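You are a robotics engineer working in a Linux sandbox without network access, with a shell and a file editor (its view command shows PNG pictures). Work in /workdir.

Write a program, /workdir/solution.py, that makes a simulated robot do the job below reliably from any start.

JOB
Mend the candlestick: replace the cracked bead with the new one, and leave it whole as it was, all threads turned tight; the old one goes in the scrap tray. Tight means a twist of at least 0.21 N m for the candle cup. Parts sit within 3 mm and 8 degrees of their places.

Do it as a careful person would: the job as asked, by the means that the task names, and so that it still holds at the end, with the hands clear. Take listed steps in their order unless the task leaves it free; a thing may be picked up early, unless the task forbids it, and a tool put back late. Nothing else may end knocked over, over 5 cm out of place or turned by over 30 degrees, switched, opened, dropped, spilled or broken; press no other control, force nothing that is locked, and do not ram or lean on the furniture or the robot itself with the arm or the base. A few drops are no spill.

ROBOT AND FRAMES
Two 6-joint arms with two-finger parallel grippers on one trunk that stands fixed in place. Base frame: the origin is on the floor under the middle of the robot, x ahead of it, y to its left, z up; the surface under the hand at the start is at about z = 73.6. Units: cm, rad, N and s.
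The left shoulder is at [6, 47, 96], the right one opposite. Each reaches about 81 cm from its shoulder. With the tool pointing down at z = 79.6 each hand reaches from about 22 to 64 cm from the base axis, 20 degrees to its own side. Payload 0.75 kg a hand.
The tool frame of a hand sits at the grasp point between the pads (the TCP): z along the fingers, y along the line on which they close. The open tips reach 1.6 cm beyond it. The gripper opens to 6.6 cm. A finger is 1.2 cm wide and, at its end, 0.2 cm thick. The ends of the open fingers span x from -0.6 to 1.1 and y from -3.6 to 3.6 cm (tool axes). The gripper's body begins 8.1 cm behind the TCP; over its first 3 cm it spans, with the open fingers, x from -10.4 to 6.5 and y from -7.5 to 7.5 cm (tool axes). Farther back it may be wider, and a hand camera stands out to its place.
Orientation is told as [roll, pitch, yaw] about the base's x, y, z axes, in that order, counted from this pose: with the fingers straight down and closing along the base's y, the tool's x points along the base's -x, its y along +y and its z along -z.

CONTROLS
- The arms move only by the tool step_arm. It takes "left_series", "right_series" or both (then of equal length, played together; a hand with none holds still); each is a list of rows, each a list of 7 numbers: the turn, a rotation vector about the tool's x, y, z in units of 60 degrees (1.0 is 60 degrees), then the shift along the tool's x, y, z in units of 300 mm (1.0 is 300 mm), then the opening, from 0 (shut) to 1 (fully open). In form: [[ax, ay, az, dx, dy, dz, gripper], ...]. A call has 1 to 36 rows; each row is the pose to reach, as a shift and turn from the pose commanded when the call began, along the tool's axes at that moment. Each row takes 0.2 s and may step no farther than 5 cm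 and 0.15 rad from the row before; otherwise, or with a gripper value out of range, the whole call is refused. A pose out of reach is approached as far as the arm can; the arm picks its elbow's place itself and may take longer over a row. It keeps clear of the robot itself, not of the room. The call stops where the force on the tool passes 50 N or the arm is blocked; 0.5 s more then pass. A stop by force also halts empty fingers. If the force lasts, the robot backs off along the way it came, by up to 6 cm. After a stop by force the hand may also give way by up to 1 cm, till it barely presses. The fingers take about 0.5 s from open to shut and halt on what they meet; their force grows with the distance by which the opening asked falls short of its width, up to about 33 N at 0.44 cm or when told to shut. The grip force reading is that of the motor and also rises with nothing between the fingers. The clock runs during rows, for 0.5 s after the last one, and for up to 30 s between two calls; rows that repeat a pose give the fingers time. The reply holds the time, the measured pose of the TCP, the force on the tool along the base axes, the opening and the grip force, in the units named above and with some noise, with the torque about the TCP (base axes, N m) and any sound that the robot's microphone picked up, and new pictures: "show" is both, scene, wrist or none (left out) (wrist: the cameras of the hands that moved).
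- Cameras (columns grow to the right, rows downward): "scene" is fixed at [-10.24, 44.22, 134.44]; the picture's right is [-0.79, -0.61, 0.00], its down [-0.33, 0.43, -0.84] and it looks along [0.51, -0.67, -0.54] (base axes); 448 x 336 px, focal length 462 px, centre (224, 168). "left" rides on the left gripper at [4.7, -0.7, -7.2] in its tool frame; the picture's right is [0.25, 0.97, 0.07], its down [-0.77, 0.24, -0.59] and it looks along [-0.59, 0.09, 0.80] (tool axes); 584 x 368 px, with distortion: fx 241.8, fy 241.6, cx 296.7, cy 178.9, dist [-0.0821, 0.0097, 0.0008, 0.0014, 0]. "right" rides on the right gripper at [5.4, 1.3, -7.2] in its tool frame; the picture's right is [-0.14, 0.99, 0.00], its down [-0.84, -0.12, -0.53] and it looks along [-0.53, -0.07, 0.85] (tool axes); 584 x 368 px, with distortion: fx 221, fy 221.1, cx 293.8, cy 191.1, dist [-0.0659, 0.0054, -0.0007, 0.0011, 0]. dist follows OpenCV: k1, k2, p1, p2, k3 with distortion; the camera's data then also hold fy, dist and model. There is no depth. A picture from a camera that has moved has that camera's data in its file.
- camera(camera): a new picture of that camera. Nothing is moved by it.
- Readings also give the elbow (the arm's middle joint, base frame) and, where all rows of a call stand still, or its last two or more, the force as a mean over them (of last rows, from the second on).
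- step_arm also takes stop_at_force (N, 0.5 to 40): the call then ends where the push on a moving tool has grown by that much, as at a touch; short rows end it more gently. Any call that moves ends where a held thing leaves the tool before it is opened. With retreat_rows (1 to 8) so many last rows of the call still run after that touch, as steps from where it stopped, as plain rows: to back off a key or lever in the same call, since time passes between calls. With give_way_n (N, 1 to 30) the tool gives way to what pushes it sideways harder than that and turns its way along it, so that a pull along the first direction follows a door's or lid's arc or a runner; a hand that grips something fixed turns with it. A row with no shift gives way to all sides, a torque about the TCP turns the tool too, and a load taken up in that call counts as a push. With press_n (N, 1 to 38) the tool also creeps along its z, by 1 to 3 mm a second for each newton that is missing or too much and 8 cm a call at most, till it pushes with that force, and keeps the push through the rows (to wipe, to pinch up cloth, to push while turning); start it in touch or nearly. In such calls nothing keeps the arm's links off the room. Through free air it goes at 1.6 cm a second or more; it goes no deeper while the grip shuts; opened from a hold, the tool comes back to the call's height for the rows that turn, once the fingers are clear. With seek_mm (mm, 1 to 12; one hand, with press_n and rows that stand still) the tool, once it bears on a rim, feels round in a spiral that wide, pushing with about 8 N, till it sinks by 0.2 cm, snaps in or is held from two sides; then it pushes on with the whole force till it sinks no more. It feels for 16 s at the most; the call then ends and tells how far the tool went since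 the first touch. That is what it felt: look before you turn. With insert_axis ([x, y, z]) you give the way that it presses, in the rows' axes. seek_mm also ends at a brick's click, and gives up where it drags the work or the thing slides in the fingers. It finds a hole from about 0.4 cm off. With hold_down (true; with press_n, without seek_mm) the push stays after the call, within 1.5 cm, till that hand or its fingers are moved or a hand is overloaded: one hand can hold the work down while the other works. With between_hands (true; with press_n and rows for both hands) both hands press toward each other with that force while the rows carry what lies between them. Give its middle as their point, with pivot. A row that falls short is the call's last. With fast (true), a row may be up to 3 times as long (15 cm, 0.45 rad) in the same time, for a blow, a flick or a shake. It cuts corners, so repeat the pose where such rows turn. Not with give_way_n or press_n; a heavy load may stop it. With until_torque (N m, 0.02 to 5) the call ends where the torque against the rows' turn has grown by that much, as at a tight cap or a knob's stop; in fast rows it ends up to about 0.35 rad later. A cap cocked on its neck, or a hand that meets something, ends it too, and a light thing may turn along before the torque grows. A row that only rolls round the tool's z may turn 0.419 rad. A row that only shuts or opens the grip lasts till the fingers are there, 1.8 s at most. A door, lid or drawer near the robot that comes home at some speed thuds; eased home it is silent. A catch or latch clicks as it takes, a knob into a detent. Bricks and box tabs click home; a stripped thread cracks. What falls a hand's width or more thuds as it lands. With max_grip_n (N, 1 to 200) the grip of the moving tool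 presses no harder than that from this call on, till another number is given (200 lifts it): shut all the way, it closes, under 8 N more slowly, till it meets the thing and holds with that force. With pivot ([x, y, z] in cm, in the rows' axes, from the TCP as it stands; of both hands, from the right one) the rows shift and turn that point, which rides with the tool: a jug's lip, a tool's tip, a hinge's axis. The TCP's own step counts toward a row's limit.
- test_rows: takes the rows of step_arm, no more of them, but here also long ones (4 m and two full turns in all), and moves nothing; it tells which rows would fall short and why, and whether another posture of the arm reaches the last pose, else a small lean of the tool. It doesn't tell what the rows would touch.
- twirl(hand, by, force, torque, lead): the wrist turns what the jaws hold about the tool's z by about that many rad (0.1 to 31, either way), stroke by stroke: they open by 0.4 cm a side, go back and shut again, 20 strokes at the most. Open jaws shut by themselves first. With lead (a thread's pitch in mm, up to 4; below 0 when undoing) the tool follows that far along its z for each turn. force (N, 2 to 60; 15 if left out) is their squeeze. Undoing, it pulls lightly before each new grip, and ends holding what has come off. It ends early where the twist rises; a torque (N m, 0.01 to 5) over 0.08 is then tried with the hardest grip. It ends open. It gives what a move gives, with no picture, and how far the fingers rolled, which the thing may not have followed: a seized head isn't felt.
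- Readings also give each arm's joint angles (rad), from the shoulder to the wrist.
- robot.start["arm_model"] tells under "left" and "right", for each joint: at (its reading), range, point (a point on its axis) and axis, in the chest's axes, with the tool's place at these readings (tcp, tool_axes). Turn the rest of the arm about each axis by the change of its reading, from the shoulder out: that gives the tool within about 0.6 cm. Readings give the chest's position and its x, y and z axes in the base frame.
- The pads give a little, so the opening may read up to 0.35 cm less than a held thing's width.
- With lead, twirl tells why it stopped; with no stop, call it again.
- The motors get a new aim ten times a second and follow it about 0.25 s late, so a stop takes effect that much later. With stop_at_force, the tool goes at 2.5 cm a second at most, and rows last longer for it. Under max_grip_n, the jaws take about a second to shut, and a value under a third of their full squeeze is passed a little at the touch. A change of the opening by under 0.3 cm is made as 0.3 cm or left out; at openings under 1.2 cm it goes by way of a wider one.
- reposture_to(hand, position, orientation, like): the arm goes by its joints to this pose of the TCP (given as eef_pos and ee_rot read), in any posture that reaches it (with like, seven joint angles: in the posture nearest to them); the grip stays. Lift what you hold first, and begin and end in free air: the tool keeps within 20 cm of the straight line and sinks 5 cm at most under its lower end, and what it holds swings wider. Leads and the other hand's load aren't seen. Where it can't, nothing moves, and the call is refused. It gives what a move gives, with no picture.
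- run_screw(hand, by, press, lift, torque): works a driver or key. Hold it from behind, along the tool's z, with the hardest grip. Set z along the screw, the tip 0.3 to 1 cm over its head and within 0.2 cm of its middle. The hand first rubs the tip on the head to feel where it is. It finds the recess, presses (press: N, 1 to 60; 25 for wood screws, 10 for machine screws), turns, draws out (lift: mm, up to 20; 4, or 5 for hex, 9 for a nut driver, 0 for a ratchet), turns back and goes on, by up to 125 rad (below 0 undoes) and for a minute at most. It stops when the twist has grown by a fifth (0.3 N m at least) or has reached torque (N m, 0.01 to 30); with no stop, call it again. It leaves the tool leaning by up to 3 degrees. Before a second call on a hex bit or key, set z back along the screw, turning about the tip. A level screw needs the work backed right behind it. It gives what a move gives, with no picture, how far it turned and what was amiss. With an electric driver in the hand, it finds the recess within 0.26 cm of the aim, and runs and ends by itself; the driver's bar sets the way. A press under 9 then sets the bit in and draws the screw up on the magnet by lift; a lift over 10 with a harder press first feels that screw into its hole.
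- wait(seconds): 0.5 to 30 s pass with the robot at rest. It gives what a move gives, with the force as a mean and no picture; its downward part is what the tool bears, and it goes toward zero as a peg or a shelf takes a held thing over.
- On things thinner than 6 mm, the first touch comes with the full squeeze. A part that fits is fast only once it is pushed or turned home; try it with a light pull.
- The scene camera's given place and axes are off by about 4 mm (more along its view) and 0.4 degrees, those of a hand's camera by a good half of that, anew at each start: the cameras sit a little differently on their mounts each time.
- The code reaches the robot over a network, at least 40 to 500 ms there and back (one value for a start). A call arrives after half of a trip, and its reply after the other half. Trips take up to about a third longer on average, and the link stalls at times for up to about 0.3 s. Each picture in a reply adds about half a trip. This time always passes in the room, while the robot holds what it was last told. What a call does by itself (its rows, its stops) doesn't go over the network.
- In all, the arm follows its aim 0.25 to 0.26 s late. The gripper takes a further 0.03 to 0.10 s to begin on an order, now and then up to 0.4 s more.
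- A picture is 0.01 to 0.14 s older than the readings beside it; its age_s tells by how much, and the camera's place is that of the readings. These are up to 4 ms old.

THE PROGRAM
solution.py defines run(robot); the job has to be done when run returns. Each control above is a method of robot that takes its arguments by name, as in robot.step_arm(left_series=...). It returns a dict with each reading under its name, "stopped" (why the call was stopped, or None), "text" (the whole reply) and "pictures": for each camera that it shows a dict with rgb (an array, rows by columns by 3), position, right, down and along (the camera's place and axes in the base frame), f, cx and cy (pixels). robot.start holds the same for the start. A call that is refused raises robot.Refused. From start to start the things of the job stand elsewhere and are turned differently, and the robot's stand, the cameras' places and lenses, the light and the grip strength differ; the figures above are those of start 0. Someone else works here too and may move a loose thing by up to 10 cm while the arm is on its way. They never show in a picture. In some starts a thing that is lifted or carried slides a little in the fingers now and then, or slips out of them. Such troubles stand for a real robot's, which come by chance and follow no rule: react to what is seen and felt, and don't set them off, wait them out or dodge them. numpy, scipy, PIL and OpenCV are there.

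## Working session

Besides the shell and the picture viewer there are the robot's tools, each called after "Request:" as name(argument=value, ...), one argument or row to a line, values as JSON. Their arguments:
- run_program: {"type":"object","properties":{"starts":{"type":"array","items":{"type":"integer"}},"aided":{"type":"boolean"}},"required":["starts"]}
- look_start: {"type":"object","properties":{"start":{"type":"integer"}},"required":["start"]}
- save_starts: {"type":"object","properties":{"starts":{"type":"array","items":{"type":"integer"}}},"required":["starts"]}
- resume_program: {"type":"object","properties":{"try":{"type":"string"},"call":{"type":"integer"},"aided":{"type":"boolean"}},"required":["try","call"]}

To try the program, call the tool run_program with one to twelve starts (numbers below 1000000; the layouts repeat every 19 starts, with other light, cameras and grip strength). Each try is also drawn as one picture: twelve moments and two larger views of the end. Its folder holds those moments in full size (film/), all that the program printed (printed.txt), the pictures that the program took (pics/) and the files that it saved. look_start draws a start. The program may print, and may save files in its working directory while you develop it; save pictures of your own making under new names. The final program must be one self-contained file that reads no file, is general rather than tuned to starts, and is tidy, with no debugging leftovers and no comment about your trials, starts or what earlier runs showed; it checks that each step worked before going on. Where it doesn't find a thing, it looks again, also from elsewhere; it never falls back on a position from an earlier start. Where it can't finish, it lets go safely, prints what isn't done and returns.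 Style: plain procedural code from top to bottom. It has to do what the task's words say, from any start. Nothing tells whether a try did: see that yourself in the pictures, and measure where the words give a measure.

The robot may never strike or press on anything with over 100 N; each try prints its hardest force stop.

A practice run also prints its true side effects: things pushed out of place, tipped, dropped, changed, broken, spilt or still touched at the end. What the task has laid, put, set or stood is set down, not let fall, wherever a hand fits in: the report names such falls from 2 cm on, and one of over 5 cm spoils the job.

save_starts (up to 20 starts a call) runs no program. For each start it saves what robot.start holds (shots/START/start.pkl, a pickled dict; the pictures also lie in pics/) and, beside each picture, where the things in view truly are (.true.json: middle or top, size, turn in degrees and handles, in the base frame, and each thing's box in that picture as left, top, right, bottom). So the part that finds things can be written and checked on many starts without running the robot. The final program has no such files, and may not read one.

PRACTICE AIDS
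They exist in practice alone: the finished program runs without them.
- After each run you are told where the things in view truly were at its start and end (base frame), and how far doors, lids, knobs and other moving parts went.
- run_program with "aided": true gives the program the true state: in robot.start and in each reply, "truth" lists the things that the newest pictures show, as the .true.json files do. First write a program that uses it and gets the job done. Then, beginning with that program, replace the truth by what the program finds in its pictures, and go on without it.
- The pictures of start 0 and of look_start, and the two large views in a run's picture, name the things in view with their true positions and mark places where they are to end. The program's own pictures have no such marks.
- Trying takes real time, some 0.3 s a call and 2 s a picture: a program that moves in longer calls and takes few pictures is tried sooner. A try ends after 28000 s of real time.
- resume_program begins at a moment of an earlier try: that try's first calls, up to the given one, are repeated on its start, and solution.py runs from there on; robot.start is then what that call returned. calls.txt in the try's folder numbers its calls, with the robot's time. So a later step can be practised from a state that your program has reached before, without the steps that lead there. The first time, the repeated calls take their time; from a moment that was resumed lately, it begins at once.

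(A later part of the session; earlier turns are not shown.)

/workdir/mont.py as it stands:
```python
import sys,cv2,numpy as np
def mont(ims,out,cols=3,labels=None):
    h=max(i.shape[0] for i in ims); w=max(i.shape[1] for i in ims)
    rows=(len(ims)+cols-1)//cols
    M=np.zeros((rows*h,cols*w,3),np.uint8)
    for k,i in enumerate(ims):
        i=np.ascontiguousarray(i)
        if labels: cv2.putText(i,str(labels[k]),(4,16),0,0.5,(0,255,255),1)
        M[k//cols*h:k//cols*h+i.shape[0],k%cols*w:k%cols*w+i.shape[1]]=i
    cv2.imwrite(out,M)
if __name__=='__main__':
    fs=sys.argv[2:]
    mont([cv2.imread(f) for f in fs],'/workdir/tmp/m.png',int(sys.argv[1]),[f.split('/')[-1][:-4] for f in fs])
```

```bash
cd /workdir && cat src/c_move.py src/d_survey.py
```

```text
# ---------------------------------------------------------------- motion

def angles(hand):
    return joints(world["reply"], hand) + arms[hand]["offset"]


def pose(hand):
    return forward(hand, angles(hand))


def push(hand):
    """How hard the hand presses down, from the shoulder's torque alone, which leaves out the other joints' friction."""
    lever = forward(hand, angles(hand), True)[2][:, 1]
    reply = world["reply"]
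    return (lever[:3] @ reply[hand + "_contact_force"] + 100 * lever[3:] @ reply[hand + "_torque"]) / lever[2]


def twist(hand):
    """The torque against a clockwise turn of the wrist."""
    return -forward(hand, joints(world["reply"], hand))[1][:, 2] @ world["reply"][hand + "_torque"]


def distance(hand, point):
    return norm(point[..., :2] - arms[hand]["points"][1][:2])


def nearer(point):
    return min(HANDS, key=lambda hand: distance(hand, point))


def outward(hand, point):
    """Level unit vector from the hand's shoulder toward the point."""
    return unit((point - arms[hand]["points"][1]) * [1, 1, 0])


def stance(hand, point, spin=0.0, lean=0.0):
    """Tool axes over a point: fingers down, spun from the arm's plane, then leaning camera down (degrees)."""
    out = outward(hand, point)
    upright = turn(UP * np.arctan2(out[1], out[0])) @ TOOL_DOWN
    return upright @ turn(np.radians([0, 0, spin])) @ turn(np.radians([0, -lean, 0]))


def turning(swing):
    """The most that this change of the joints turns the tool."""
    return np.abs(swing[[0, 3, 5]]).sum() + abs(swing[[1, 2, 4]].sum())


def play(hand, rows, aim, **options):
    """Play rows that end at these joint aims, and check that the load is still between the fingers."""
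    arm = arms[hand]
    rows = np.c_[rows, np.full(len(rows), arm["grip"])].tolist()
    reply = world["reply"] = world["robot"].step_arm(**{hand + "_series": rows}, **options)
    arm["aim"] = aim
    if reply["stopped"] or "out of reach" in reply["text"]:
        arm.update(aim=joints(reply, hand), lead=LEAD)
    if arm["load"] and reply[hand + "_width"] < 2.0:
        name, arm["load"] = arm["load"]["name"], None
        world["loose"][name] = part(name, resting(name, pose(hand)[0]))
        raise RuntimeError(f"the {name} slipped out of the fingers")
    require(not reply["stopped"] or "until_torque" in options, reply["stopped"])
    return reply


def send(hand, aims):
    """Pass through a list of joint aims, with more put in where they lie far apart."""
    path = []
    for start, end in zip([arms[hand]["aim"]] + aims, aims):
        path += list(np.linspace(start, end, int(turning(end - start) / 0.14) + 2)[1:])
    for first in range(0, len(path), 36):
        batch = path[first:first + 36]
        tcp, tool = forward(hand, arms[hand]["aim"])
        rows = [np.r_[rotvec(tool.T @ axes) / np.radians(60), tool.T @ (at - tcp) / 30]
                for at, axes in (forward(hand, aim) for aim in batch)]
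        play(hand, rows, batch[-1])


def hold_still(hand, rows, **options):
    return play(hand, np.zeros((rows, 6)), arms[hand]["aim"], **options)


def set_grip(hand, opening):
    arms[hand]["grip"] = min(opening / OPENING, 1.0)
    return hold_still(hand, 5)[hand + "_width"]


def roll(hand, angle, step=0.3, **options):
    """Turn the wrist alone; above 0 is clockwise seen from above."""
    count = min(int(abs(angle) / step) + 1, 36)
    rows = np.outer(np.arange(1, count + 1) / count, [0, 0, angle / np.radians(60), 0, 0, 0])
    return play(hand, rows, arms[hand]["aim"] + [0, 0, 0, 0, 0, arms[hand]["sense"] * angle], **options)


def move(hand, tcp, tool, step=2.5):
    """Go along a line, `step` cm a row. Each joint's aim leads by what that joint has been lagging in that direction;
    the shoulder sticks most and sits out small moves."""
    arm, start = arms[hand], angles(hand)
    end = inverse(hand, tcp, tool, start, False)
    at, axes = forward(hand, end)
    shoulder = norm(at - tcp) > 0.02 or norm(rotvec(tool @ axes.T)) > 0.012
    end = inverse(hand, tcp, tool, start, shoulder)
    here, there, swing = forward(hand, start)[0], forward(hand, end)[0], end - start
    count = int(max(norm(there - here) / step, turning(swing) / 0.1)) + 1
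    aims, way, turned = [], np.zeros(6), start
    for share in np.arange(count + 1) / count:
        q = start + max(share, 0.5 / count) * swing
        q = inverse(hand, here + max(share, 0.5 / count) * (there - here), forward(hand, q)[1], q, shoulder)
        moving = np.abs(q - turned) > [0.0005, 0.002, 0.002, 0.004, 0.0015, 0.004]
        way, turned = np.where(moving, np.sign(q - turned), way), np.where(moving, q, turned)
        led = q - arm["offset"] + np.where(way > 0, arm["lead"][1], arm["lead"][0])
        aims.append(np.where(way, led, np.clip(arm["aim"], *(q - arm["offset"] + arm["lead"]))))
    send(hand, aims + aims[-1:])
    if abs(push(hand)) < 6:
        short = np.clip(end - angles(hand), -0.015, 0.015) * np.abs(way)
        arm["lead"] = np.sort(arm["lead"] + short * (0.25 + np.outer([-0.12, 0.12], way)), axis=0)


def settle(hand, tcp, tool, tries=4):
    """Correct until the tool rests close to the pose."""
    for _ in range(tries):
        at, axes = pose(hand)
        if norm((tcp - at)[:2]) < 0.12 and abs(tcp[2] - at[2]) < 0.25 and norm(rotvec(tool @ axes.T)) < 0.025:
            break
        move(hand, tcp, tool, 0.5)


def rise(hand, height, step=0.2):
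    """Lift straight up by at least about this height; slowly, since the tool swerves at speed."""
    tcp, tool = pose(hand)
    for _ in range(3):
        move(hand, tcp + height * UP, tool, step)
        if pose(hand)[0][2] > tcp[2] + height - 0.5:
            break


def cross_to(hand, tcp, tool):
    """Go up, across above everything on the bench, and down to the pose."""
    level = world["bench"] + world["height"]
    at, axes = pose(hand)
    if norm((tcp - at)[:2]) > 2 or norm(rotvec(tool @ axes.T)) > 0.2:
        if at[2] < level - 1.5:
            move(hand, np.r_[at[:2], level], axes, 1.5)
        if tcp[2] < level - 1.5:
            move(hand, np.r_[tcp[:2], level], tool)
    move(hand, tcp, tool, 2.5 if tcp[2] >= level - 1.5 else 1.2)


def park(hand):
    if not arms[hand]["parked"]:
        place = np.r_[arms[hand]["points"][1][:2] * [1, 0.9] + [32, 0], world["bench"] + 29]
        cross_to(hand, place, stance(hand, place))
        arms[hand]["parked"] = True


def travel(hand, tcp, tool):
    """Go to the pose, with the other hand out of the way."""
    park(HANDS[hand == "left"])
    arms[hand]["parked"] = False
    cross_to(hand, tcp, tool)


# ---------------------------------------------------------------- survey

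def spot_candlestick(view, parts, spread):
    """The candlestick, made of these solids, anywhere in a picture, or None."""
    best = dict(match=0.45)
    for colour, seat in parts[2:5][::-1]:
        for pixel in blobs(view, colour)[:5]:
            height = world["scale"] * seat
            bead = on_level(view, pixel, world["bench"] + height)
            for stretch in (1.0, 0.85, 1.15) if spread[1] > 1 else (1.0,):
                guess = body(parts, view["eye"] + stretch * (bead - view["eye"]) - height * UP)
                if best["match"] < 0.7 and 15 < guess["at"][0] < 68 and abs(guess["at"][1]) < 40:
                    found = fit([view], guess, spread, (12, 10, 8, 5, 3, 2))
                    stands = abs(found["at"][2] - world["bench"]) < 2.5 * spread[1] and found["axis"][2] > 0.97
                    if stands and found["match"] > best["match"]:
                        best = found
    return best if "at" in best else None


def learn_colours(hand, sightings):
    """Take this camera's grey from the felt round the foot, and its orange and brass from the candlestick."""
    def gather(layer, radius, height):
        values = []
        for view, thing in sightings:
            pixels = project(view, thing["at"] + world["scale"] * (radius * CIRCLE + height * thing["axis"]))[None]
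            values += list(sample(view[layer], pixels)[sample(view["free"], pixels) > 0.99])
        return np.array(values)

    felt = np.vstack([gather("rgb", radius, 0) for radius in (6.0, 6.5, 7.0)]) + 1
    arms[hand]["white"] = np.median(felt / felt.mean(1, keepdims=True), axis=0)
    for view, _ in sightings:
        classify(view)
    arms[hand]["hues"] = [np.median(hues[hues < 70]) for hues in (gather("hue", 1.2, 8.0), gather("hue", 3.8, 1.0))]
    for view, _ in sightings:
        classify(view)


def calibrate(sightings):
    """Joint offsets of the arms, and the candlestick's place and scale, from (view, fitted candlestick) pairs."""
    spread = np.r_[np.tile([0.02, 0.012, 0.012, 0.06, 0.04, 0.06, 0.4, 0.4, 0.3], 2), 5, 5, 5, 0.04]
    usual = np.r_[np.zeros(18), np.median([thing["at"] for _, thing in sightings], 0), 0.96]

    def apply(x):
        for i, hand in enumerate(HANDS):
            arms[hand].update(offset=x[9 * i:9 * i + 6], shift=x[9 * i + 6:9 * i + 9])
        world.update(stick=body(WHOLE, x[18:21]), scale=x[21])
        for view, _ in sightings:
            place_camera(view)
        return np.concatenate([misfit(e, x[18:21], tilt) for e, tilt in zip(edges, tilts)]), 3 * (x - usual) / spread

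    edges = [find_edges(view, thing, 2) for view, thing in sightings]
    tilts = [turn(np.cross(thing["axis"], UP)) for _, thing in sightings]
    state = usual
    for tolerance in (20, 2, 0.7):
        state = state + solve(lambda x: apply(state + x), spread, tolerance)
        apply(state)
        edges = [find_edges(view, world["stick"], min(tolerance + 2, 8)) for view, _ in sightings]
        tilts = [np.eye(3)] * len(edges)
    return [np.sum(np.abs(misfit(e, world["stick"]["at"])) < 1.5) / (len(e["expected"]) + 1) for e in edges]


def sweep(hands):
    """Views of the whole bench."""
    for hand in hands:
        side = 1 if hand == "left" else -1
        for x, y, spin, lean in [(34, 12, -50, 0), (32, 6, 20, 0), (42, 8, -30, 15), (44, 24, -60, 0),
                                 (34, 28, 10, 0), (36, 16, 100, 0)]:
            place = np.array([x, side * y, world["bench"] + 26])
            travel(hand, place, stance(hand, place, side * spin, lean))
            yield look(hand)


def look_at(hand, point, spin=0.0, back=4.0, low=False):
    """Look at a point from above and behind, going no farther than the arm reaches."""
    tcp = np.r_[point[:2], world["bench"] + world["height"]] + back * stance(hand, point, spin)[:, 0]
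    out, excess = outward(hand, tcp), max(distance(hand, tcp) - 53, 0)
    lean = min(excess / 40, 0.35)
    tcp -= (excess - 20 * lean) * out
    if low and norm((tcp - world["stick"]["at"])[:2]) > 11:
        tcp[2] = world["bench"] + 13
    travel(hand, tcp, turn(lean * np.cross(out, UP)) @ stance(hand, point, spin))
    return look(hand)


def survey():
    """Find the candlestick, calibrate both arms on it, and map the board."""
    rough, world["scale"] = (3.0, 3.0, 0.08), 0.96
    for arm in arms.values():
        arm.update(white=np.array([1.05, 1.02, 0.93]), hues=(25.0, 43.0), offset=np.zeros(6), shift=np.zeros(3))
    views = [make_view(world["robot"].start, hand) for hand in HANDS]
    seen = [stick for stick in (spot_candlestick(view, WHOLE, rough) for view in views) if stick]
    seen = seen or [next(filter(None, (spot_candlestick(view, WHOLE, rough) for view in sweep(HANDS))), None)]
    require(seen[0], "the candlestick isn't to be seen")
    place, sightings = max(seen, key=lambda stick: stick["match"])["at"], []
    for hand in sorted(HANDS, key=lambda hand: -distance(hand, place)):
        taken = [look_at(hand, place, spin, back) for spin, back in [(0, 20), (-45, 15), (45, 15), (0, 11)]]
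        if hand == nearer(place):
            taken += [look_at(hand, place, spin) for spin in (-120, 120)]
        locate_camera(hand, taken)
        for view in taken:
            place_camera(view)
            classify(view)
        found = [pair for pair in ((view, spot_candlestick(view, WHOLE, rough)) for view in taken) if pair[1]]
        require(len(found) >= 2, f"the {hand} camera doesn't make out the candlestick")
        learn_colours(hand, found)
        sightings += [(view, fit([view], stick, rough, (5, 3, 2))) for view, stick in found]
        views += taken
    require(min(calibrate(sightings)) > 0.4, "the views of the candlestick disagree")
    world["bench"] = world["stick"]["at"][2]
    for view in views:
        place_camera(view)
        classify(view)
    map_board(views)
    spot_tray(views)


def chart(views, layer, height):
    """For each cell of the plan, at this height over the board: how far the views agree on a material there."""
    points = np.dstack([GRID, np.full(GRID.shape[:2], world["bench"] + height)])
    total, count = 0, 0.01
    for view in views:
        pixels, free = project(view, points), without(view, world["stick"], 1)["free"]
        total, count = total + sample(view[layer] * free, pixels), count + sample(free, pixels)
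    return total / count


def map_board(views):
    """The outline of the felt round the candlestick, and the cells well inside it."""
    felt = (chart(views, "grey", 0.0) > 0.6).astype(np.uint8)
    _, labels = cv2.connectedComponents(cv2.erode(felt, np.ones((5, 5))))
    around = labels[(norm(GRID - world["stick"]["at"][:2]) < 8) & (labels > 0)]
    require(len(around), "no free felt is to be seen round the candlestick")
    felt = (labels == np.bincount(around).argmax()).astype(np.uint8)
    world["board"] = cv2.convexHull(GRID[felt > 0].astype(np.float32))
    world["room"] = GRID[cv2.distanceTransform(felt, cv2.DIST_L2, 5) > 5]
```

```bash
cd /workdir && cat src/e_find.py src/f_plan.py
```

```text
# ---------------------------------------------------------------- finding things

def look(hand):
    """A new view; what the hand carries is measured in it, then masked out."""
    view, load = make_view(hold_still(hand, 1, show="wrist"), hand), arms[hand]["load"]
    if not load:
        return view
    found = fit([view], carried(hand), (0.2, 0.3, 0.003), (10, 5, 3, 2))
    if found["match"] > 0.35:
        seen = (found["at"] - view["tcp"]) @ view["tool"]
        slid = seen - load.setdefault("seen", seen)
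        if norm(np.cross(slid, unit(seen - arms[hand]["eye"]))) > 0.06 or norm(slid) > 0.4:
            load.update(at=load["at"] + slid, seen=seen)
    return without(view, found)


def carried(hand):
    load, (tcp, tool) = arms[hand]["load"], pose(hand)
    return part(load["name"], tcp + tool @ load["at"], tool @ load["axis"])


def views_of(point, back=4.0):
    """Views of the place where a thing was last seen, then of the whole bench."""
    hands = [hand for hand in HANDS if arms[hand]["load"]] or sorted(HANDS, key=lambda hand: distance(hand, point))
    for spin in (0, 60, -60):
        yield look_at(hands[0], point, spin, back)
    yield from sweep(hands)


def set_stack(count):
    """Note how many of the upper three parts are on the rod; an undone cup sits higher by its thread."""
    slack = 0.015 * max(world["undone"], 0)
    parts = [(name, height + slack * (name in PARTS["cup"]["shapes"])) for name, height in STACKS[count]]
    world.update(stick=body(parts, world["stick"]["at"]), height=22.5 if count == 3 else 19.5)


def see_stick(view):
    """Measure the candlestick again where it is thought to stand."""
    stick = world["stick"]
    found = fit([view], body(stick["parts"], np.r_[stick["at"][:2], world["bench"]]))
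    require(found["match"] > 0.4, "the candlestick isn't where it stood")
    world["stick"] = found
    return found["at"]


def capped(view, stick):
    """Whether the cup hides the top of the upper blue bead."""
    pixels = project(view, stick["at"] + world["scale"] * (0.8 * CIRCLE + 12.76 * UP))[None]
    return np.mean(sample(view["blue"], pixels)) < 0.4


def find_stick():
    """Find the candlestick anew and tell how many of the upper three parts are on its rod."""
    for view in views_of(world["stick"]["at"], 11):
        for count in (3, 2, 1, 0):
            found = spot_candlestick(view, STACKS[count], (3.0, 0.4, 0.003))
            if found and found["matches"][2 + min(count, 2)] > 0.45:
                count = 2 + int(capped(view, found)) if count > 1 else count
                world["stick"] = found
                set_stack(count)
                return count
    raise RuntimeError("the candlestick isn't to be seen standing")


def spot_tray(views):
    """Fit the rim of the red tray; tells whether the views show all of it."""
    red = cv2.morphologyEx((chart(views, "red", 2.4) > 0.6).astype(np.uint8), cv2.MORPH_CLOSE, np.ones((3, 3)))
    red = cv2.morphologyEx(red, cv2.MORPH_OPEN, cv2.getStructuringElement(cv2.MORPH_ELLIPSE, (13, 13)))
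    count, labels = cv2.connectedComponents(red)
    for cells in sorted((GRID[labels == label] for label in range(1, count)), key=len, reverse=True):
        box = cv2.minAreaRect(cells.astype(np.float32))
        if 6.2 < min(box[1]) < 10.5 and 8 < max(box[1]) < 13 and inside(world["board"], box[0]) > -10:
            corners = np.c_[cv2.boxPoints(box), np.full(4, world["bench"] + 2.7)]
            world["rim"] = np.linspace(corners, np.roll(corners, 1, 0), 8, endpoint=False).reshape(-1, 3)
            return True
    return False


def find_tray():
    """Find the scrap tray, and measure it from two sides."""
    for view in views_of(world["rim"].mean(0) if len(world["rim"]) else world["stick"]["at"]):
        if spot_tray([view]):
            place = world["rim"].mean(0)
            if spot_tray([look_at(nearer(place), place, spin, 0) for spin in (-70, 70)]):
                return world["rim"].mean(0)
    raise RuntimeError("the scrap tray isn't to be seen")


def inside(polygon, point):
    """How far the point lies inside the polygon, seen from above."""
    if not len(polygon):
        return -np.inf
    return cv2.pointPolygonTest(polygon[..., :2].astype(np.float32), (float(point[0]), float(point[1])), True)


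def in_tray(point):
    return inside(world["rim"][:4], point) > 0


def resting(name, point):
    """Where the middle of the part is when it stands at this place."""
    return np.r_[point[:2], world["bench"] + 0.5 * in_tray(point) + size(name, "half")]


def spot_part(name, views):
    """A loose part, taken as standing upright, anywhere in these views, or None."""
    views = [without(view, world["stick"], int(name != "cup")) for view in views]
    others = [thing for other, thing in world["loose"].items() if other != name]
    best = dict(match=0.3)
    for view in views:
        for pixel in blobs(view, SHAPES[PARTS[name]["shapes"][0]][0], 60)[:8]:
            place = on_level(view, pixel, world["bench"] + size(name, "half"))
            if inside(world["board"], place) > -25 and all(norm(place - thing["at"]) > 2 for thing in others):
                found = fit(views, part(name, resting(name, place)), (1.0, 0.5, 0.003), (8, 4, 2))
                if found["match"] > best["match"] and abs(found["at"][2] - place[2]) < 2:
                    best = found
    return best if "at" in best else None


def fit_attitude(name, views, place):
    """Fit the part upright, and also tipped over in every direction."""
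    upright = fit(views, part(name, place), (1.0, 0.5, 0.003))
    if name == "cup" and upright["matches"][1] > 0.7 and abs(upright["at"][2] - resting(name, place)[2]) < 0.5:
        return upright
    axes = [*CIRCLE[::6], -UP] if name == "cup" else [*CIRCLE[:36:9], *unit(CIRCLE[::12] + UP)]
    fits = [fit(views, part(name, place, axis), (1.0, 0.5, 0.3), (10, 6, 4, 3, 2, 2)) for axis in axes]
    tipped = max(fits, key=lambda thing: thing["closeness"])
    level = tipped["axis"][2] if name == "cup" else abs(tipped["axis"][2])
    return tipped if level < 0.95 and tipped["closeness"] > upright["closeness"] + 0.08 else upright


def cracks(view, bead):
    """The share of an orange bead's face that pale, thin lines cover."""
    outside = np.ones_like(view["free"])
    cover(outside, project(view, bead["at"] + 0.92 * world["scale"] * surface("orange", 0, bead["axis"])), 1)
    lines = cv2.morphologyEx(cv2.GaussianBlur(view["rgb"][..., 1], (0, 0), 0.6), cv2.MORPH_TOPHAT, np.ones((5, 5)))
    face = view["free"] > outside
    return np.sum(face & (lines > 0.08 * view["rgb"][..., 0])) / (face.sum() + 1)


def find_part(name):
    """Find a loose part, and see from three sides how it lies."""
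    for view in views_of(world["loose"].get(name, world["stick"])["at"]):
        found = spot_part(name, [view])
        if found:
            place = found["at"]
            views = [view] + [look_at(nearer(place), place, spin, 8, low=True) for spin in (-70, 70)]
            views = [without(view, world["stick"], int(name != "cup")) for view in views]
            found = fit_attitude(name, views, place)
            if found["match"] < 0.45 or found["at"][2] < world["bench"] - 0.2:
                continue
            whole = name == "cracked bead" and np.median([cracks(view, found) for view in views]) < 0.045
            if whole and not in_tray(place):
                world["loose"]["new bead"] = found
            else:
                world["loose"][name] = found
                return found
    raise RuntimeError(f"the {name} isn't to be seen")


# ---------------------------------------------------------------- choosing grips

def obstacles(name, centre):
    """Balls (x, y, z, radius) that stand for everything but the part itself and the rod that it is on."""
    stick = world["stick"]
    balls = [np.r_[thing["at"], 2.2] for other, thing in world["loose"].items() if other != name]
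    balls += [np.r_[point, 0.1] for point in world["rim"]]
    balls += [np.r_[stick["at"] + 4.0 * point, 0.9] for point in CIRCLE[::4]]
    if norm((centre - stick["at"])[:2]) > 1:
        balls += [np.r_[stick["at"] + height * UP, 0.4] for height in np.linspace(3, ROD_TOP, 12)]
        balls += [np.r_[stick["at"] + height * UP, 2.0] for _, height in stick["parts"]]
    return np.array(balls)


def strain(hand, centre, tool, balls):
    """How awkward it is to hold a part here with these tool axes: reach, room for the hand, and lean."""
    arm, tcp = arms[hand], centre - tool @ HOLD
    wrist = tcp - arm["hand"] * tool[:, 2]
    span, side = wrist - arm["points"][1], np.cross(UP, outward(hand, wrist))
    stretch = norm(span) / arm["length"]
    if stretch > 0.982 or np.cross(turn(side * np.arccos(stretch)) @ unit(span), tool[:, 2]) @ side < 0.3:
        return np.inf
    x, y, z = ((balls[:, :3] - tcp) @ tool).T
    back, spread = np.minimum(1.6 - z, 9), 2.6 if in_tray(centre) else 3.6
    fingers = np.max([np.abs(y) - spread - 0.42 * back, np.abs(x - 0.25) - 0.6 - 0.3 * back, -back], axis=0)
    housing = np.max([np.abs(y) - 7.5, np.abs(x + 1.7) - 8.7, z + 7], axis=0)
    gap = np.min(np.minimum(fingers, housing) - balls[:, 3])
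    cost = 10 * max(1.5 - gap, 0) ** 2 + 80 * max(stretch - 0.93, 0) + 6 * abs(tool[2, 0])
    for corner in tcp + np.array([[x, y, -8.1] for x in (-10.4, 6.5) for y in (-6, 6)]) @ tool.T:
        height = corner[2] - world["bench"]
        cost += 10 * max(2.5 - height, 0) + 0.15 * max(11 - height, 0) * np.clip(-inside(world["board"], corner), 0, 5)
    return cost


def grips(hand, name, centres, spins, leans):
    """(cost, tool axes) of the level pinches with which the hand can hold the part at all these places."""
    balls = obstacles(name, centres[0])
    tools = [(abs(spin) / 200, stance(hand, centres[0], spin, lean)) for spin in spins for lean in leans]
    costs = [(extra + max(strain(hand, centre, tool, balls) for centre in centres), tool) for extra, tool in tools]
    return [(cost, tool) for cost, tool in costs if cost < 25]


def plan(hand, name, axis, starts, ends, care):
    """(cost, hand, tool axes to pick, tool axes to put down); care is the cost of each degree that the part ends tilted."""
    spins, best = SPINS, (np.inf, hand, None, None)
    if abs(axis[2]) < 0.96:
        out = outward(hand, starts[0])
        along = np.degrees(np.arctan2(np.cross(axis, out)[2], axis @ out))
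        spins = [spin for spin in (along - 180, along, along + 180) if abs(spin) < 160]
    puts = grips(hand, name, ends, SPINS, LEANS)
    for pick_cost, pick in grips(hand, name, starts, spins, LEANS):
        for put_cost, put in puts:
            upright = put[2] @ (axis @ pick)
            cost = pick_cost + put_cost + care * np.degrees(np.arccos(min(upright if name == "cup" else abs(upright), 1)))
            if cost < best[0]:
                best = cost, hand, pick, put
    return best


def on_rod(name):
    """The part's middle on its seat, and lifted clear of the rod."""
    at = world["stick"]["at"]
    return [at + size(name, "seat") * UP, at + (world["scale"] * ROD_TOP + size(name, "half") + 1) * UP]


def free_spot(name, hand, taker):
    """A free place on the felt for the part, within reach of this hand and of the one that takes it from there."""
    cells, reach = world["room"], distance(taker, world["room"])
    away = norm(cells - world["stick"]["at"][:2])
    cost = 0.1 * away + 2 * np.maximum(13 - away, 0) + 0.5 * np.maximum(distance(hand, cells) - 57, 0)
    cost += 0.05 * np.abs(reach - 42) + np.maximum(reach - 55, 0)
    for other, thing in world["loose"].items():
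        cost += (other != name) * np.maximum(9 - norm(cells - thing["at"][:2]), 0) ** 2
    for point in world["rim"]:
        cost += np.maximum(6 - norm(cells - point[:2]), 0) ** 2
    return resting(name, cells[cost.argmin()])
```

```bash
cd /workdir && cat src/g_handle.py src/h_job.py
```

```text
# ---------------------------------------------------------------- handling

def pinch(hand, name):
    width = set_grip(hand, 0)
    require(-0.6 < width - 2 * size(name, "radius") < 0.3, f"the fingers didn't close on the {name}")


def take_hold(hand, name, thing):
    """Shut the fingers on the part, and note how it sits in them."""
    pinch(hand, name)
    tcp, tool = pose(hand)
    arms[hand]["load"] = dict(name=name, at=(thing["at"] - tcp) @ tool * [1, 0, 1], axis=thing["axis"] @ tool)
    world["loose"].pop(name, None)
    look(hand)


def let_go(hand, height=4.0, gap=1.4):
    """Ease off, open the fingers and draw them up clear of the part."""
    arm = arms[hand]
    move(hand, *pose(hand))
    arm["load"] = None
    set_grip(hand, world["reply"][hand + "_width"] + gap)
    rise(hand, height, 0.3)
    arm["grip"] = 1.0


def aim_load(hand, centre, tool):
    """The tool pose that brings the middle of the carried part to this place."""
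    return centre - tool @ arms[hand]["load"]["at"], tool


def lower(hand, centre, tool):
    """Let the carried part down slowly, till its middle is at this place or something bears it."""
    for _ in range(14):
        height = carried(hand)["at"][2] - centre[2]
        if height < 0.08 or push(hand) > 6:
            break
        move(hand, *aim_load(hand, centre + max(height - 2.0, height / 2 - 0.4) * UP, tool), 0.2)
    return carried(hand)["at"][2] - centre[2]


def pick_up(hand, name, tool):
    """Close in on a loose part, measuring it again on the way, and lift it."""
    thing = world["loose"][name]
    travel(hand, thing["at"] - tool @ HOLD + 9 * UP, tool)
    for height, step in ((4.5, 0.8), (0.5, 0.4), (0.0, 0.3), (None, None)):
        thing = fit([without(look(hand), world["stick"], 1)], thing, (0.5, 0.05, 0.003))
        require(thing["match"] > 0.4, f"the {name} isn't where it lay")
        if step:
            move(hand, thing["at"] - tool @ HOLD + height * UP, tool, step)
    settle(hand, thing["at"] - tool @ HOLD, tool)
    take_hold(hand, name, thing)
    rise(hand, 3.0, 0.6)


def set_down(hand, centre, tool):
    """Stand the carried part on the felt or in the tray, once the place is seen to be free."""
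    name, tray = arms[hand]["load"]["name"], in_tray(centre)
    travel(hand, *aim_load(hand, centre + 11 * UP, tool))
    view = look(hand)
    pixels = project(view, centre - size(name, "half") * UP + np.array([0.7 * CIRCLE, 1.4 * CIRCLE, 2.1 * CIRCLE]))
    if np.mean(sample((1 - view["red" if tray else "grey"]) * view["free"], pixels)) > 0.3:
        world["room"] = world["room"][norm(world["room"] - centre[:2]) > 5]
        raise RuntimeError(f"the place for the {name} isn't free")
    move(hand, *aim_load(hand, centre + 3 * UP, tool), 1.0)
    require(lower(hand, centre, tool) < 1.0, f"the {name} doesn't get down to its place")
    world["loose"][name] = carried(hand)
    let_go(hand, gap=0.9 if tray else 1.4)


def reach_for_rod(hand, name, tool):
    """Bring the open fingers down round the topmost part on the rod."""
    seat = size(name, "seat")
    travel(hand, world["stick"]["at"] + (world["height"] - 1) * UP, tool)
    for height in (seat + 4.0, seat + 0.5):
        move(hand, see_stick(look(hand)) + height * UP - tool @ HOLD, tool, 0.5)
    settle(hand, see_stick(look(hand)) + seat * UP - tool @ HOLD, tool)


def lift_off(hand, name):
    """Take the part between the open fingers and draw it up off the rod."""
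    stick = see_stick(look(hand))
    thing = part(name, stick + world["scale"] * world["stick"]["parts"][-1][1] * UP)
    take_hold(hand, name, thing)
    set_stack(PARTS[name]["level"] - 1)
    tool, clear = pose(hand)[1], on_rod(name)[1]
    for _ in range(10):
        height = carried(hand)["at"][2]
        if height > clear[2]:
            return
        move(hand, *aim_load(hand, np.r_[clear[:2], height + 1.6], tool), 0.2)
        foot = fit([look(hand)], world["stick"], (0.3, 2.0, 0.003))
        if foot["match"] > 0.4 and foot["at"][2] > stick[2] + 0.6:
            break
    lower(hand, thing["at"], tool)
    set_stack(PARTS[name]["level"])
    let_go(hand)
    raise RuntimeError(f"the {name} doesn't come off the rod")


def thread(hand, tool):
    """Guide the carried part's hole over the rod's tip, and let the part down on its seat."""
    name = arms[hand]["load"]["name"]
    tip = (world["scale"] * ROD_TOP + size(name, "half")) * UP
    tool = turn(np.cross(tool @ arms[hand]["load"]["axis"], UP)) @ tool
    travel(hand, *aim_load(hand, world["stick"]["at"] + tip + 3.5 * UP, tool))
    for nudge in [0 * UP, *(0.22 * CIRCLE[[0, 36, 18, 54]] @ tool.T * [1, 1, 0])]:
        touches = 0
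        for _ in range(14):
            goal = see_stick(look(hand)) + tip + nudge
            gap = carried(hand)["at"] - goal
            if gap[2] < -0.45 and norm(gap[:2]) < 0.6:
                rest = lower(hand, np.r_[carried(hand)["at"][:2], on_rod(name)[0][2]], tool)
                if rest < 0.7:
                    set_stack(PARTS[name]["level"])
                    return
                break
            touches += push(hand) > 5
            if touches > 2:
                break
            sink = max(gap[2] / 2, 0.5) if norm(gap[:2]) < 0.15 or gap[2] > 1.2 else 0.0
            move(hand, *aim_load(hand, goal + (gap[2] - sink) * UP, tool), 0.25)
        rise(hand, goal[2] + 1.2 - carried(hand)["at"][2])
    raise RuntimeError(f"the {name} doesn't go on the rod")


# ---------------------------------------------------------------- the cup's thread

def wind(hand, spin):
    """Open, wind the wrist to this spin, and centre the wrist's axis on the rod."""
    move(hand, *pose(hand))
    set_grip(hand, 5.8)
    tcp = pose(hand)[0]
    tool = stance(hand, tcp, spin)
    roll(hand, arms[hand]["sense"] * (inverse(hand, tcp, tool, angles(hand)) - angles(hand))[5], 0.4)
    settle(hand, see_stick(look(hand)) + size("cup", "seat") * UP, tool)


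def grip_cup(hand, spin, force):
    """Grip the cup anew and bear down through it, so that the foot can't turn on the felt."""
    wind(hand, spin)
    pinch(hand, "cup")
    for _ in range(20):
        if push(hand) > force:
            return
        send(hand, [arms[hand]["aim"] + [0, 0.008 * share, 0, 0, 0, 0] for share in (0.5, 1, 1)])
    raise RuntimeError("the cup gives way under the hand")


def turn_cup(hand, angle, step, **options):
    """Turn the gripped cup, keeping count of its thread; tells whether the turn was cut short."""
    before = angles(hand)[5]
    stopped = roll(hand, angle, step, **options)["stopped"]
    world["undone"] = min(world["undone"] - arms[hand]["sense"] * (angles(hand)[5] - before), THREAD)
    set_stack(3)
    return stopped


def unscrew(hand):
    """Break the cup loose, then run it out of its thread."""
    world["undone"] = np.clip(world["undone"], 0, THREAD - 10)
    for force in PRESSES:
        grip_cup(hand, 60, force)
        turn_cup(hand, -0.7, 0.08)
        if twist(hand) > -0.13:
            break
    while world["undone"] < THREAD:
        grip_cup(hand, 150, 3)
        turn_cup(hand, -5.25, 0.3)
    wind(hand, 0)


def tighten(hand):
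    """Run the cup down its thread, then nip it up till the twist beyond the wrist's own friction is at its mark."""
    idle = [0.05]
    for _ in range(8):
        grip_cup(hand, -150, 6)
        if turn_cup(hand, 5.25, 0.15, until_torque=0.15) or twist(hand) > np.median(idle) + 0.12:
            break
        idle.append(twist(hand))
    for force, margin in zip(PRESSES, (1.4, 1.3, 1.25, 1.15)):
        grip_cup(hand, -60, force)
        twists = [0.0]
        for _ in range(12):
            turn_cup(hand, 0.06, 0.04)
            twists.append(twist(hand) - np.median(idle))
            if np.mean(twists[-2:]) > margin * TIGHT:
                return
    raise RuntimeError("the cup doesn't come tight")


# ---------------------------------------------------------------- the steps of the job

def worker():
    """The hand that works on the rod."""
    return nearer(world["stick"]["at"])


def on_top(name):
    """Look whether the part is on the rod; nothing may be above it or missing below it."""
    missing = PARTS[name]["level"] - find_stick()
    require(missing in (0, 1), "the rod doesn't carry what it should")
    return not missing


def put_aside(hand):
    """Stand the carried part, as upright as it can be held, on a free place."""
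    name, axis = arms[hand]["load"]["name"], arms[hand]["load"]["axis"]
    centre, lean = free_spot(name, hand, worker()), np.clip(np.degrees(np.arctan(axis[0] / axis[2])), -30, 40)
    options = grips(hand, name, [centre], SPINS, [lean]) or grips(hand, name, [centre], SPINS, LEANS)
    require(options, f"there is no room to put the {name} down")
    set_down(hand, centre, min(options, key=lambda option: option[0])[1])


def fetch(taker, name, ends, care):
    """Pick up a loose part so that it can be held upright at these places; gives the tool axes for that.
    A part that lies tipped or out of reach is first stood up nearer, by either hand."""
    for limit in (12, 16, 20, 25, 30):
        thing = find_part(name)
        cost, _, pick, put = plan(taker, name, thing["axis"], [thing["at"]], ends, care)
        if cost < limit:
            pick_up(taker, name, pick)
            return put
        spots = {hand: free_spot(name, hand, taker) for hand in HANDS}
        cost, hand, pick, put = min(plan(hand, name, thing["axis"], [thing["at"]], [spots[hand]], 0.5) for hand in HANDS)
        require(cost < np.inf, f"no hand gets at the {name}")
        pick_up(hand, name, pick)
        set_down(hand, spots[hand], put)
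    raise RuntimeError(f"the {name} can't be got upright within reach")


def draw_nearer():
    """A candlestick that no hand reaches from straight above is lifted by its cup and stood a little nearer."""
    find_stick()
    hand, at = worker(), world["stick"]["at"]
    if distance(hand, at) > 57.3:
        tool = stance(hand, at, 0, 15)
        reach_for_rod(hand, "cup", tool)
        pinch(hand, "cup")
        goal = pose(hand)[0] - (distance(hand, at) - 56) * outward(hand, at)
        rise(hand, 1.2)
        for height in np.arange(1.2, -1.5, -0.3):
            move(hand, goal + height * UP, tool, 0.2)
            if push(hand) > 3 and pose(hand)[0][2] < goal[2] + 0.6:
                break
        let_go(hand)
        find_stick()
        require(distance(hand, world["stick"]["at"]) < 57.3, "the candlestick still stands too far off")


def take_off(name):
    if on_top(name):
        hand = worker()
        reach_for_rod(hand, name, stance(hand, world["stick"]["at"]))
        if name == "cup":
            unscrew(hand)
        lift_off(hand, name)
        put_aside(hand)
    find_part(name)


def scrap(name):
    centre = resting(name, find_tray())
    if on_top(name):
        cost, hand, pick, put = min(plan(hand, name, UP, on_rod(name), [centre], 0.5) for hand in HANDS)
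        if cost < 30:
            reach_for_rod(hand, name, pick)
            lift_off(hand, name)
            set_down(hand, centre, put)
        else:
            take_off(name)
    if not in_tray(find_part(name)["at"]):
        hand = nearer(centre)
        set_down(hand, centre, fetch(hand, name, [centre], 0.05))
        require(in_tray(find_part(name)["at"]), f"the {name} isn't in the tray")


def put_on(name):
    if not on_top(name):
        hand = worker()
        thread(hand, fetch(hand, name, on_rod(name), 5))
        let_go(hand, on_rod(name)[1][2] + 3 - pose(hand)[0][2])
        require(on_top(name), f"the {name} isn't on the rod")
    world["loose"].pop(name, None)


def screw_on(name):
    put_on(name)
    hand = worker()
    reach_for_rod(hand, name, stance(hand, world["stick"]["at"]))
    tighten(hand)
    let_go(hand, 5)
    if world["undone"] > 10:
        take_off(name)
        raise RuntimeError("the cup jammed before it was down")
    require(on_top(name), "the candlestick isn't whole")


def free_hands():
    """Put down what a hand still carries, and get the fingers clear."""
    for hand in HANDS:
        if arms[hand]["load"]:
            rise(hand, max(world["bench"] + 18 - pose(hand)[0][2], 1), 0.4)
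            put_aside(hand)
        elif arms[hand]["grip"] < 1:
            let_go(hand)


def withdraw():
    for hand in HANDS:
        park(hand)


def attempt(title, step, *arguments):
    """Do a step, beginning it again with free hands where it goes wrong; tells whether it got done."""
    for _ in range(6):
        try:
            free_hands()
            step(*arguments)
            return True
        except (RuntimeError, ValueError, cv2.error, world["robot"].Refused) as trouble:
            print(f"Trying to {title}: {trouble}.")
    return False


def run(robot):
    set_up(robot)
    steps = [("find the candlestick", survey),
             ("find the scrap tray", find_tray),
             ("find the new bead", find_part, "new bead"),
             ("get the candlestick within reach", draw_nearer),
             ("unscrew the cup", take_off, "cup"),
             ("take off the upper blue bead", take_off, "blue bead"),
             ("put the cracked bead in the tray", scrap, "cracked bead"),
             ("thread the new bead", put_on, "new bead"),
             ("thread the blue bead", put_on, "blue bead"),
             ("screw the cup on tight", screw_on, "cup")]
    while steps and attempt(*steps[0]):
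        steps.pop(0)
    attempt("get the hands clear", withdraw)
    print("Not done: " + ", ".join(step[0] for step in steps) + "." if steps else "The candlestick is mended.")
```

```bash
cd /workdir && cat lib.py exp/log.py tmp/ed.py tmp/sl.py build.sh; ls runs | tail -30; ls tmp | tail -50
```

```text
import glob,pickle,time,sys
exec(''.join(open(f).read() for f in sorted(glob.glob('/workdir/src/[a-y]_*.py'))))
from mont import mont
np.set_printoptions(precision=2,suppress=True,linewidth=200)
def draw(view,things,zoom=1,crop=None):
    im=np.ascontiguousarray(view['rgb'][:,:,::-1]).astype(np.uint8)
    im=cv2.resize(im,None,fx=zoom,fy=zoom,interpolation=cv2.INTER_CUBIC);P=[]
    for t in things:
        if t is None: continue
        pts,n,k=outline(view,t);px=project(view,t['at']+world['scale']*pts);P+=list(px)
        for u in px: cv2.circle(im,tuple(((u+.5)*zoom).astype(int)),0 if zoom<3 else 1,(0,255,0),-1)
        if zoom>1:
            for u in find_edges(view,t,3)['pixels']: cv2.circle(im,tuple(((u+.5)*zoom).astype(int)),0 if zoom<3 else 1,(255,0,255),-1)
    if crop and P:
        c=((np.min(P,0)+np.max(P,0))/2*zoom).astype(int);x=int(np.clip(c[0]-crop[0]//2,0,im.shape[1]-crop[0]));y=int(np.clip(c[1]-crop[1]//2,0,im.shape[0]-crop[1]))
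        im=im[y:y+crop[1],x:x+crop[0]]
    return im
def loadrun(d,start=None,call=None):
    d=glob.glob('/workdir/runs/%03d_%s'%(d,'*' if start is None else 'start%d'%start))[0]
    S=pickle.load(open(d+'/states.pkl','rb'));L=pickle.load(open(d+'/log.pkl','rb'))
    global STATES,LOG
    STATES,LOG=S,L
    at(call if call is not None else max(S))
    return L
def at(call):
    a,w=STATES[call];arms.update({h:dict(v) for h,v in a.items()});world.update(w);world['reply']=LOG[call]
def view_at(call):
    at(call);h=[k for k in LOG[call]['pictures'] if k!='scene'][0]
    return make_view(LOG[call],h)
def pics(a=0,b=None): return [i for i,r in enumerate(LOG) if r.get('pictures') and i>=a and (b is None or i<=b)]


import pickle,copy,time,sys,inspect,zlib
np.set_printoptions(precision=2,suppress=True,linewidth=200)
class Rec:
    def __init__(s,r): s.r=r;s.start=r.start;s.Refused=r.Refused;s.log=[dict(r.start,call='start')];s.states={}
    def __getattr__(s,n):
        def f(**k):
            fr=sys._getframe(1);st=[]
            while fr and fr.f_code.co_name not in('run','attempt'): 
                if fr.f_code.co_name!='wrapped':st.append(fr.f_code.co_name)
                fr=fr.f_back
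            s.states[len(s.log)-1]=state()
            o=getattr(s.r,n)(**k);s.log.append(dict(o,call=n,args=k,stack=st[::-1]))
            extra=[l for l in o['text'].split('\n') if not l.startswith(('left_','right_','clock','chest','right joints','left joints','stops so far'))]
            if extra:note('   !',*extra)
            return o
        return f
def state(): return ({h:dict(a,load=a['load'] and dict(a['load'])) for h,a in arms.items()},{k:(dict(v) if k=='loose' else v) for k,v in world.items() if k not in('robot','reply')})
NOTES=[]
def note(*a): NOTES.append(' '.join(map(str,(len(world['robot'].log)-1,*a))))
def tru(*names):
    return ' '.join(f"{t['name'].split()[-2][:4]}{t['centre']}t{t['tilt']}" for t in world['reply'].get('truth',[]) if any(n in t['name'] for n in names) and 'tilt' in t)
def short(v):
    if isinstance(v,dict) and 'at' in v: return f"<{v['at']} {v['axis'] if v['axis'][2]<.99 else ''} m{v.get('match',0):.2f}>"
    if isinstance(v,np.ndarray) and v.shape==(3,3): return f"R(az{np.degrees(np.arctan2(-v[1,0],-v[0,0])):.0f},lean{-np.degrees(np.arcsin(v[2,0])):.0f})"
    if isinstance(v,(tuple,list)): return '('+','.join(map(short,v))+')'
    if isinstance(v,dict): return '{}'
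    if isinstance(v,float): return '%.2f'%v
    return str(v)
def trace(name,args=True):
    f=globals()[name]
    def wrapped(*a,**k):
        try: r=f(*a,**k)
        except RuntimeError as e: note(name,'FAILED',e);raise
        note(name,short(a) if args else '','->',short(r));return r
    globals()[name]=wrapped
for n in 'find_stick find_tray find_part plan lower pick_up set_down lift_off thread draw_nearer unscrew tighten take_off scrap put_on screw_on'.split():
    if n in globals():trace(n)
for n in 'calibrate survey'.split(): trace(n,False)
_run=run
def run(robot):
    robot=Rec(robot);world['robot']=robot;t=time.time()
    try: (trial if 'trial' in globals() else _run)(robot)
    finally:
        robot.states[len(robot.log)-1]=state()
        pickle.dump(robot.log,open('log.pkl','wb'));pickle.dump(robot.states,open('states.pkl','wb'));open('notes.txt','w').write('\n'.join(NOTES)+'\n');print('real',round(time.time()-t),'cpu',round(time.process_time()))

def resume(robot,run,start,call):
    import glob
    a,w=pickle.load(open(glob.glob('/workdir/runs/%03d_start%d'%(run,start))[0]+'/states.pkl','rb'))[call]
    arms.update(a);world.update(w,robot=robot,reply=robot.start)
def sub(f,a,b):
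    f='/workdir/src/'+f;s=open(f).read(); assert s.count(a)==1,(f,s.count(a),a); open(f,'w').write(s.replace(a,b))
def fn(f,name,new):
    import re
    f='/workdir/src/'+f;s=open(f).read();i=s.index('def %s('%name);j=s.find('\n\n\n',i);j=len(s) if j<0 else j
    open(f,'w').write(s[:i]+new.strip('\n')+s[j:] if new else s[:i]+s[j+3:])
from lib import *
import lib,warnings,os
for d in sorted(sum((glob.glob('runs/%03d_*'%int(a)) for a in sys.argv[1:]),[])):
  L=loadrun(int(d[5:8]),int(d[14:]));last=None
  for i in pics(1):
    at(i);h=[k for k in L[i]['pictures']][0];l=arms[h]['load']
    if not l: last=None;continue
    if 'take_hold' in L[i]['stack']: last=None
    tcp,tool=pose(h)
    T=[t for t in L[i].get('truth',[]) if l['name'] in t['name'] and 'centre' in t]
    t=min(T,key=lambda t:norm(t['centre']-tcp)) if T else None
    rel=(t['centre']-tcp)@tool if t else np.zeros(3)
    if last and (norm(l['at']-last[0])>.12 or abs(rel[2]-last[1][2])>.3 or t and abs(t['tilt']-last[2])>4):
      print(d[5:],i,l['name'][:4],L[i]['stack'][-4],'prog',l['at']-last[0],'true',rel-last[1],t and (last[2],t['tilt']))
    last=l['at'],rel,t and t['tilt']
#!/bin/bash
cd /workdir; cat src/[a-y]_*.py "$@" > solution.py; python3 -m py_compile solution.py
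003_start0
003_start11
003_start5
004_start0
005_start0
006_start0
007_start0
008_start0
009_start0
010_start0
011_start0
012_start0
013_start1
013_start10
013_start16
013_start2
013_start3
013_start4
013_start6
013_start8
014_start1
014_start13
014_start16
014_start2
014_start4
014_start6
014_start7
014_start9
015_start2
016_start2
a.py
cal.py
cal2.py
cals.pkl
col.py
ed.py
fing.py
fr.py
m.png
m_left_0.png
m_left_12.png
m_left_18.png
m_left_6.png
m_right_0.png
m_right_12.png
m_right_18.png
m_right_6.png
m_scene_0.png
m_scene_12.png
m_scene_18.png
m_scene_6.png
pe.py
plan.py
prof.py
rat.py
sl.py
t.py
t1.py
t2.py
t3.py
t4.py
th.py
tips.py
tr.py
tw.py
z.png
z.py
```

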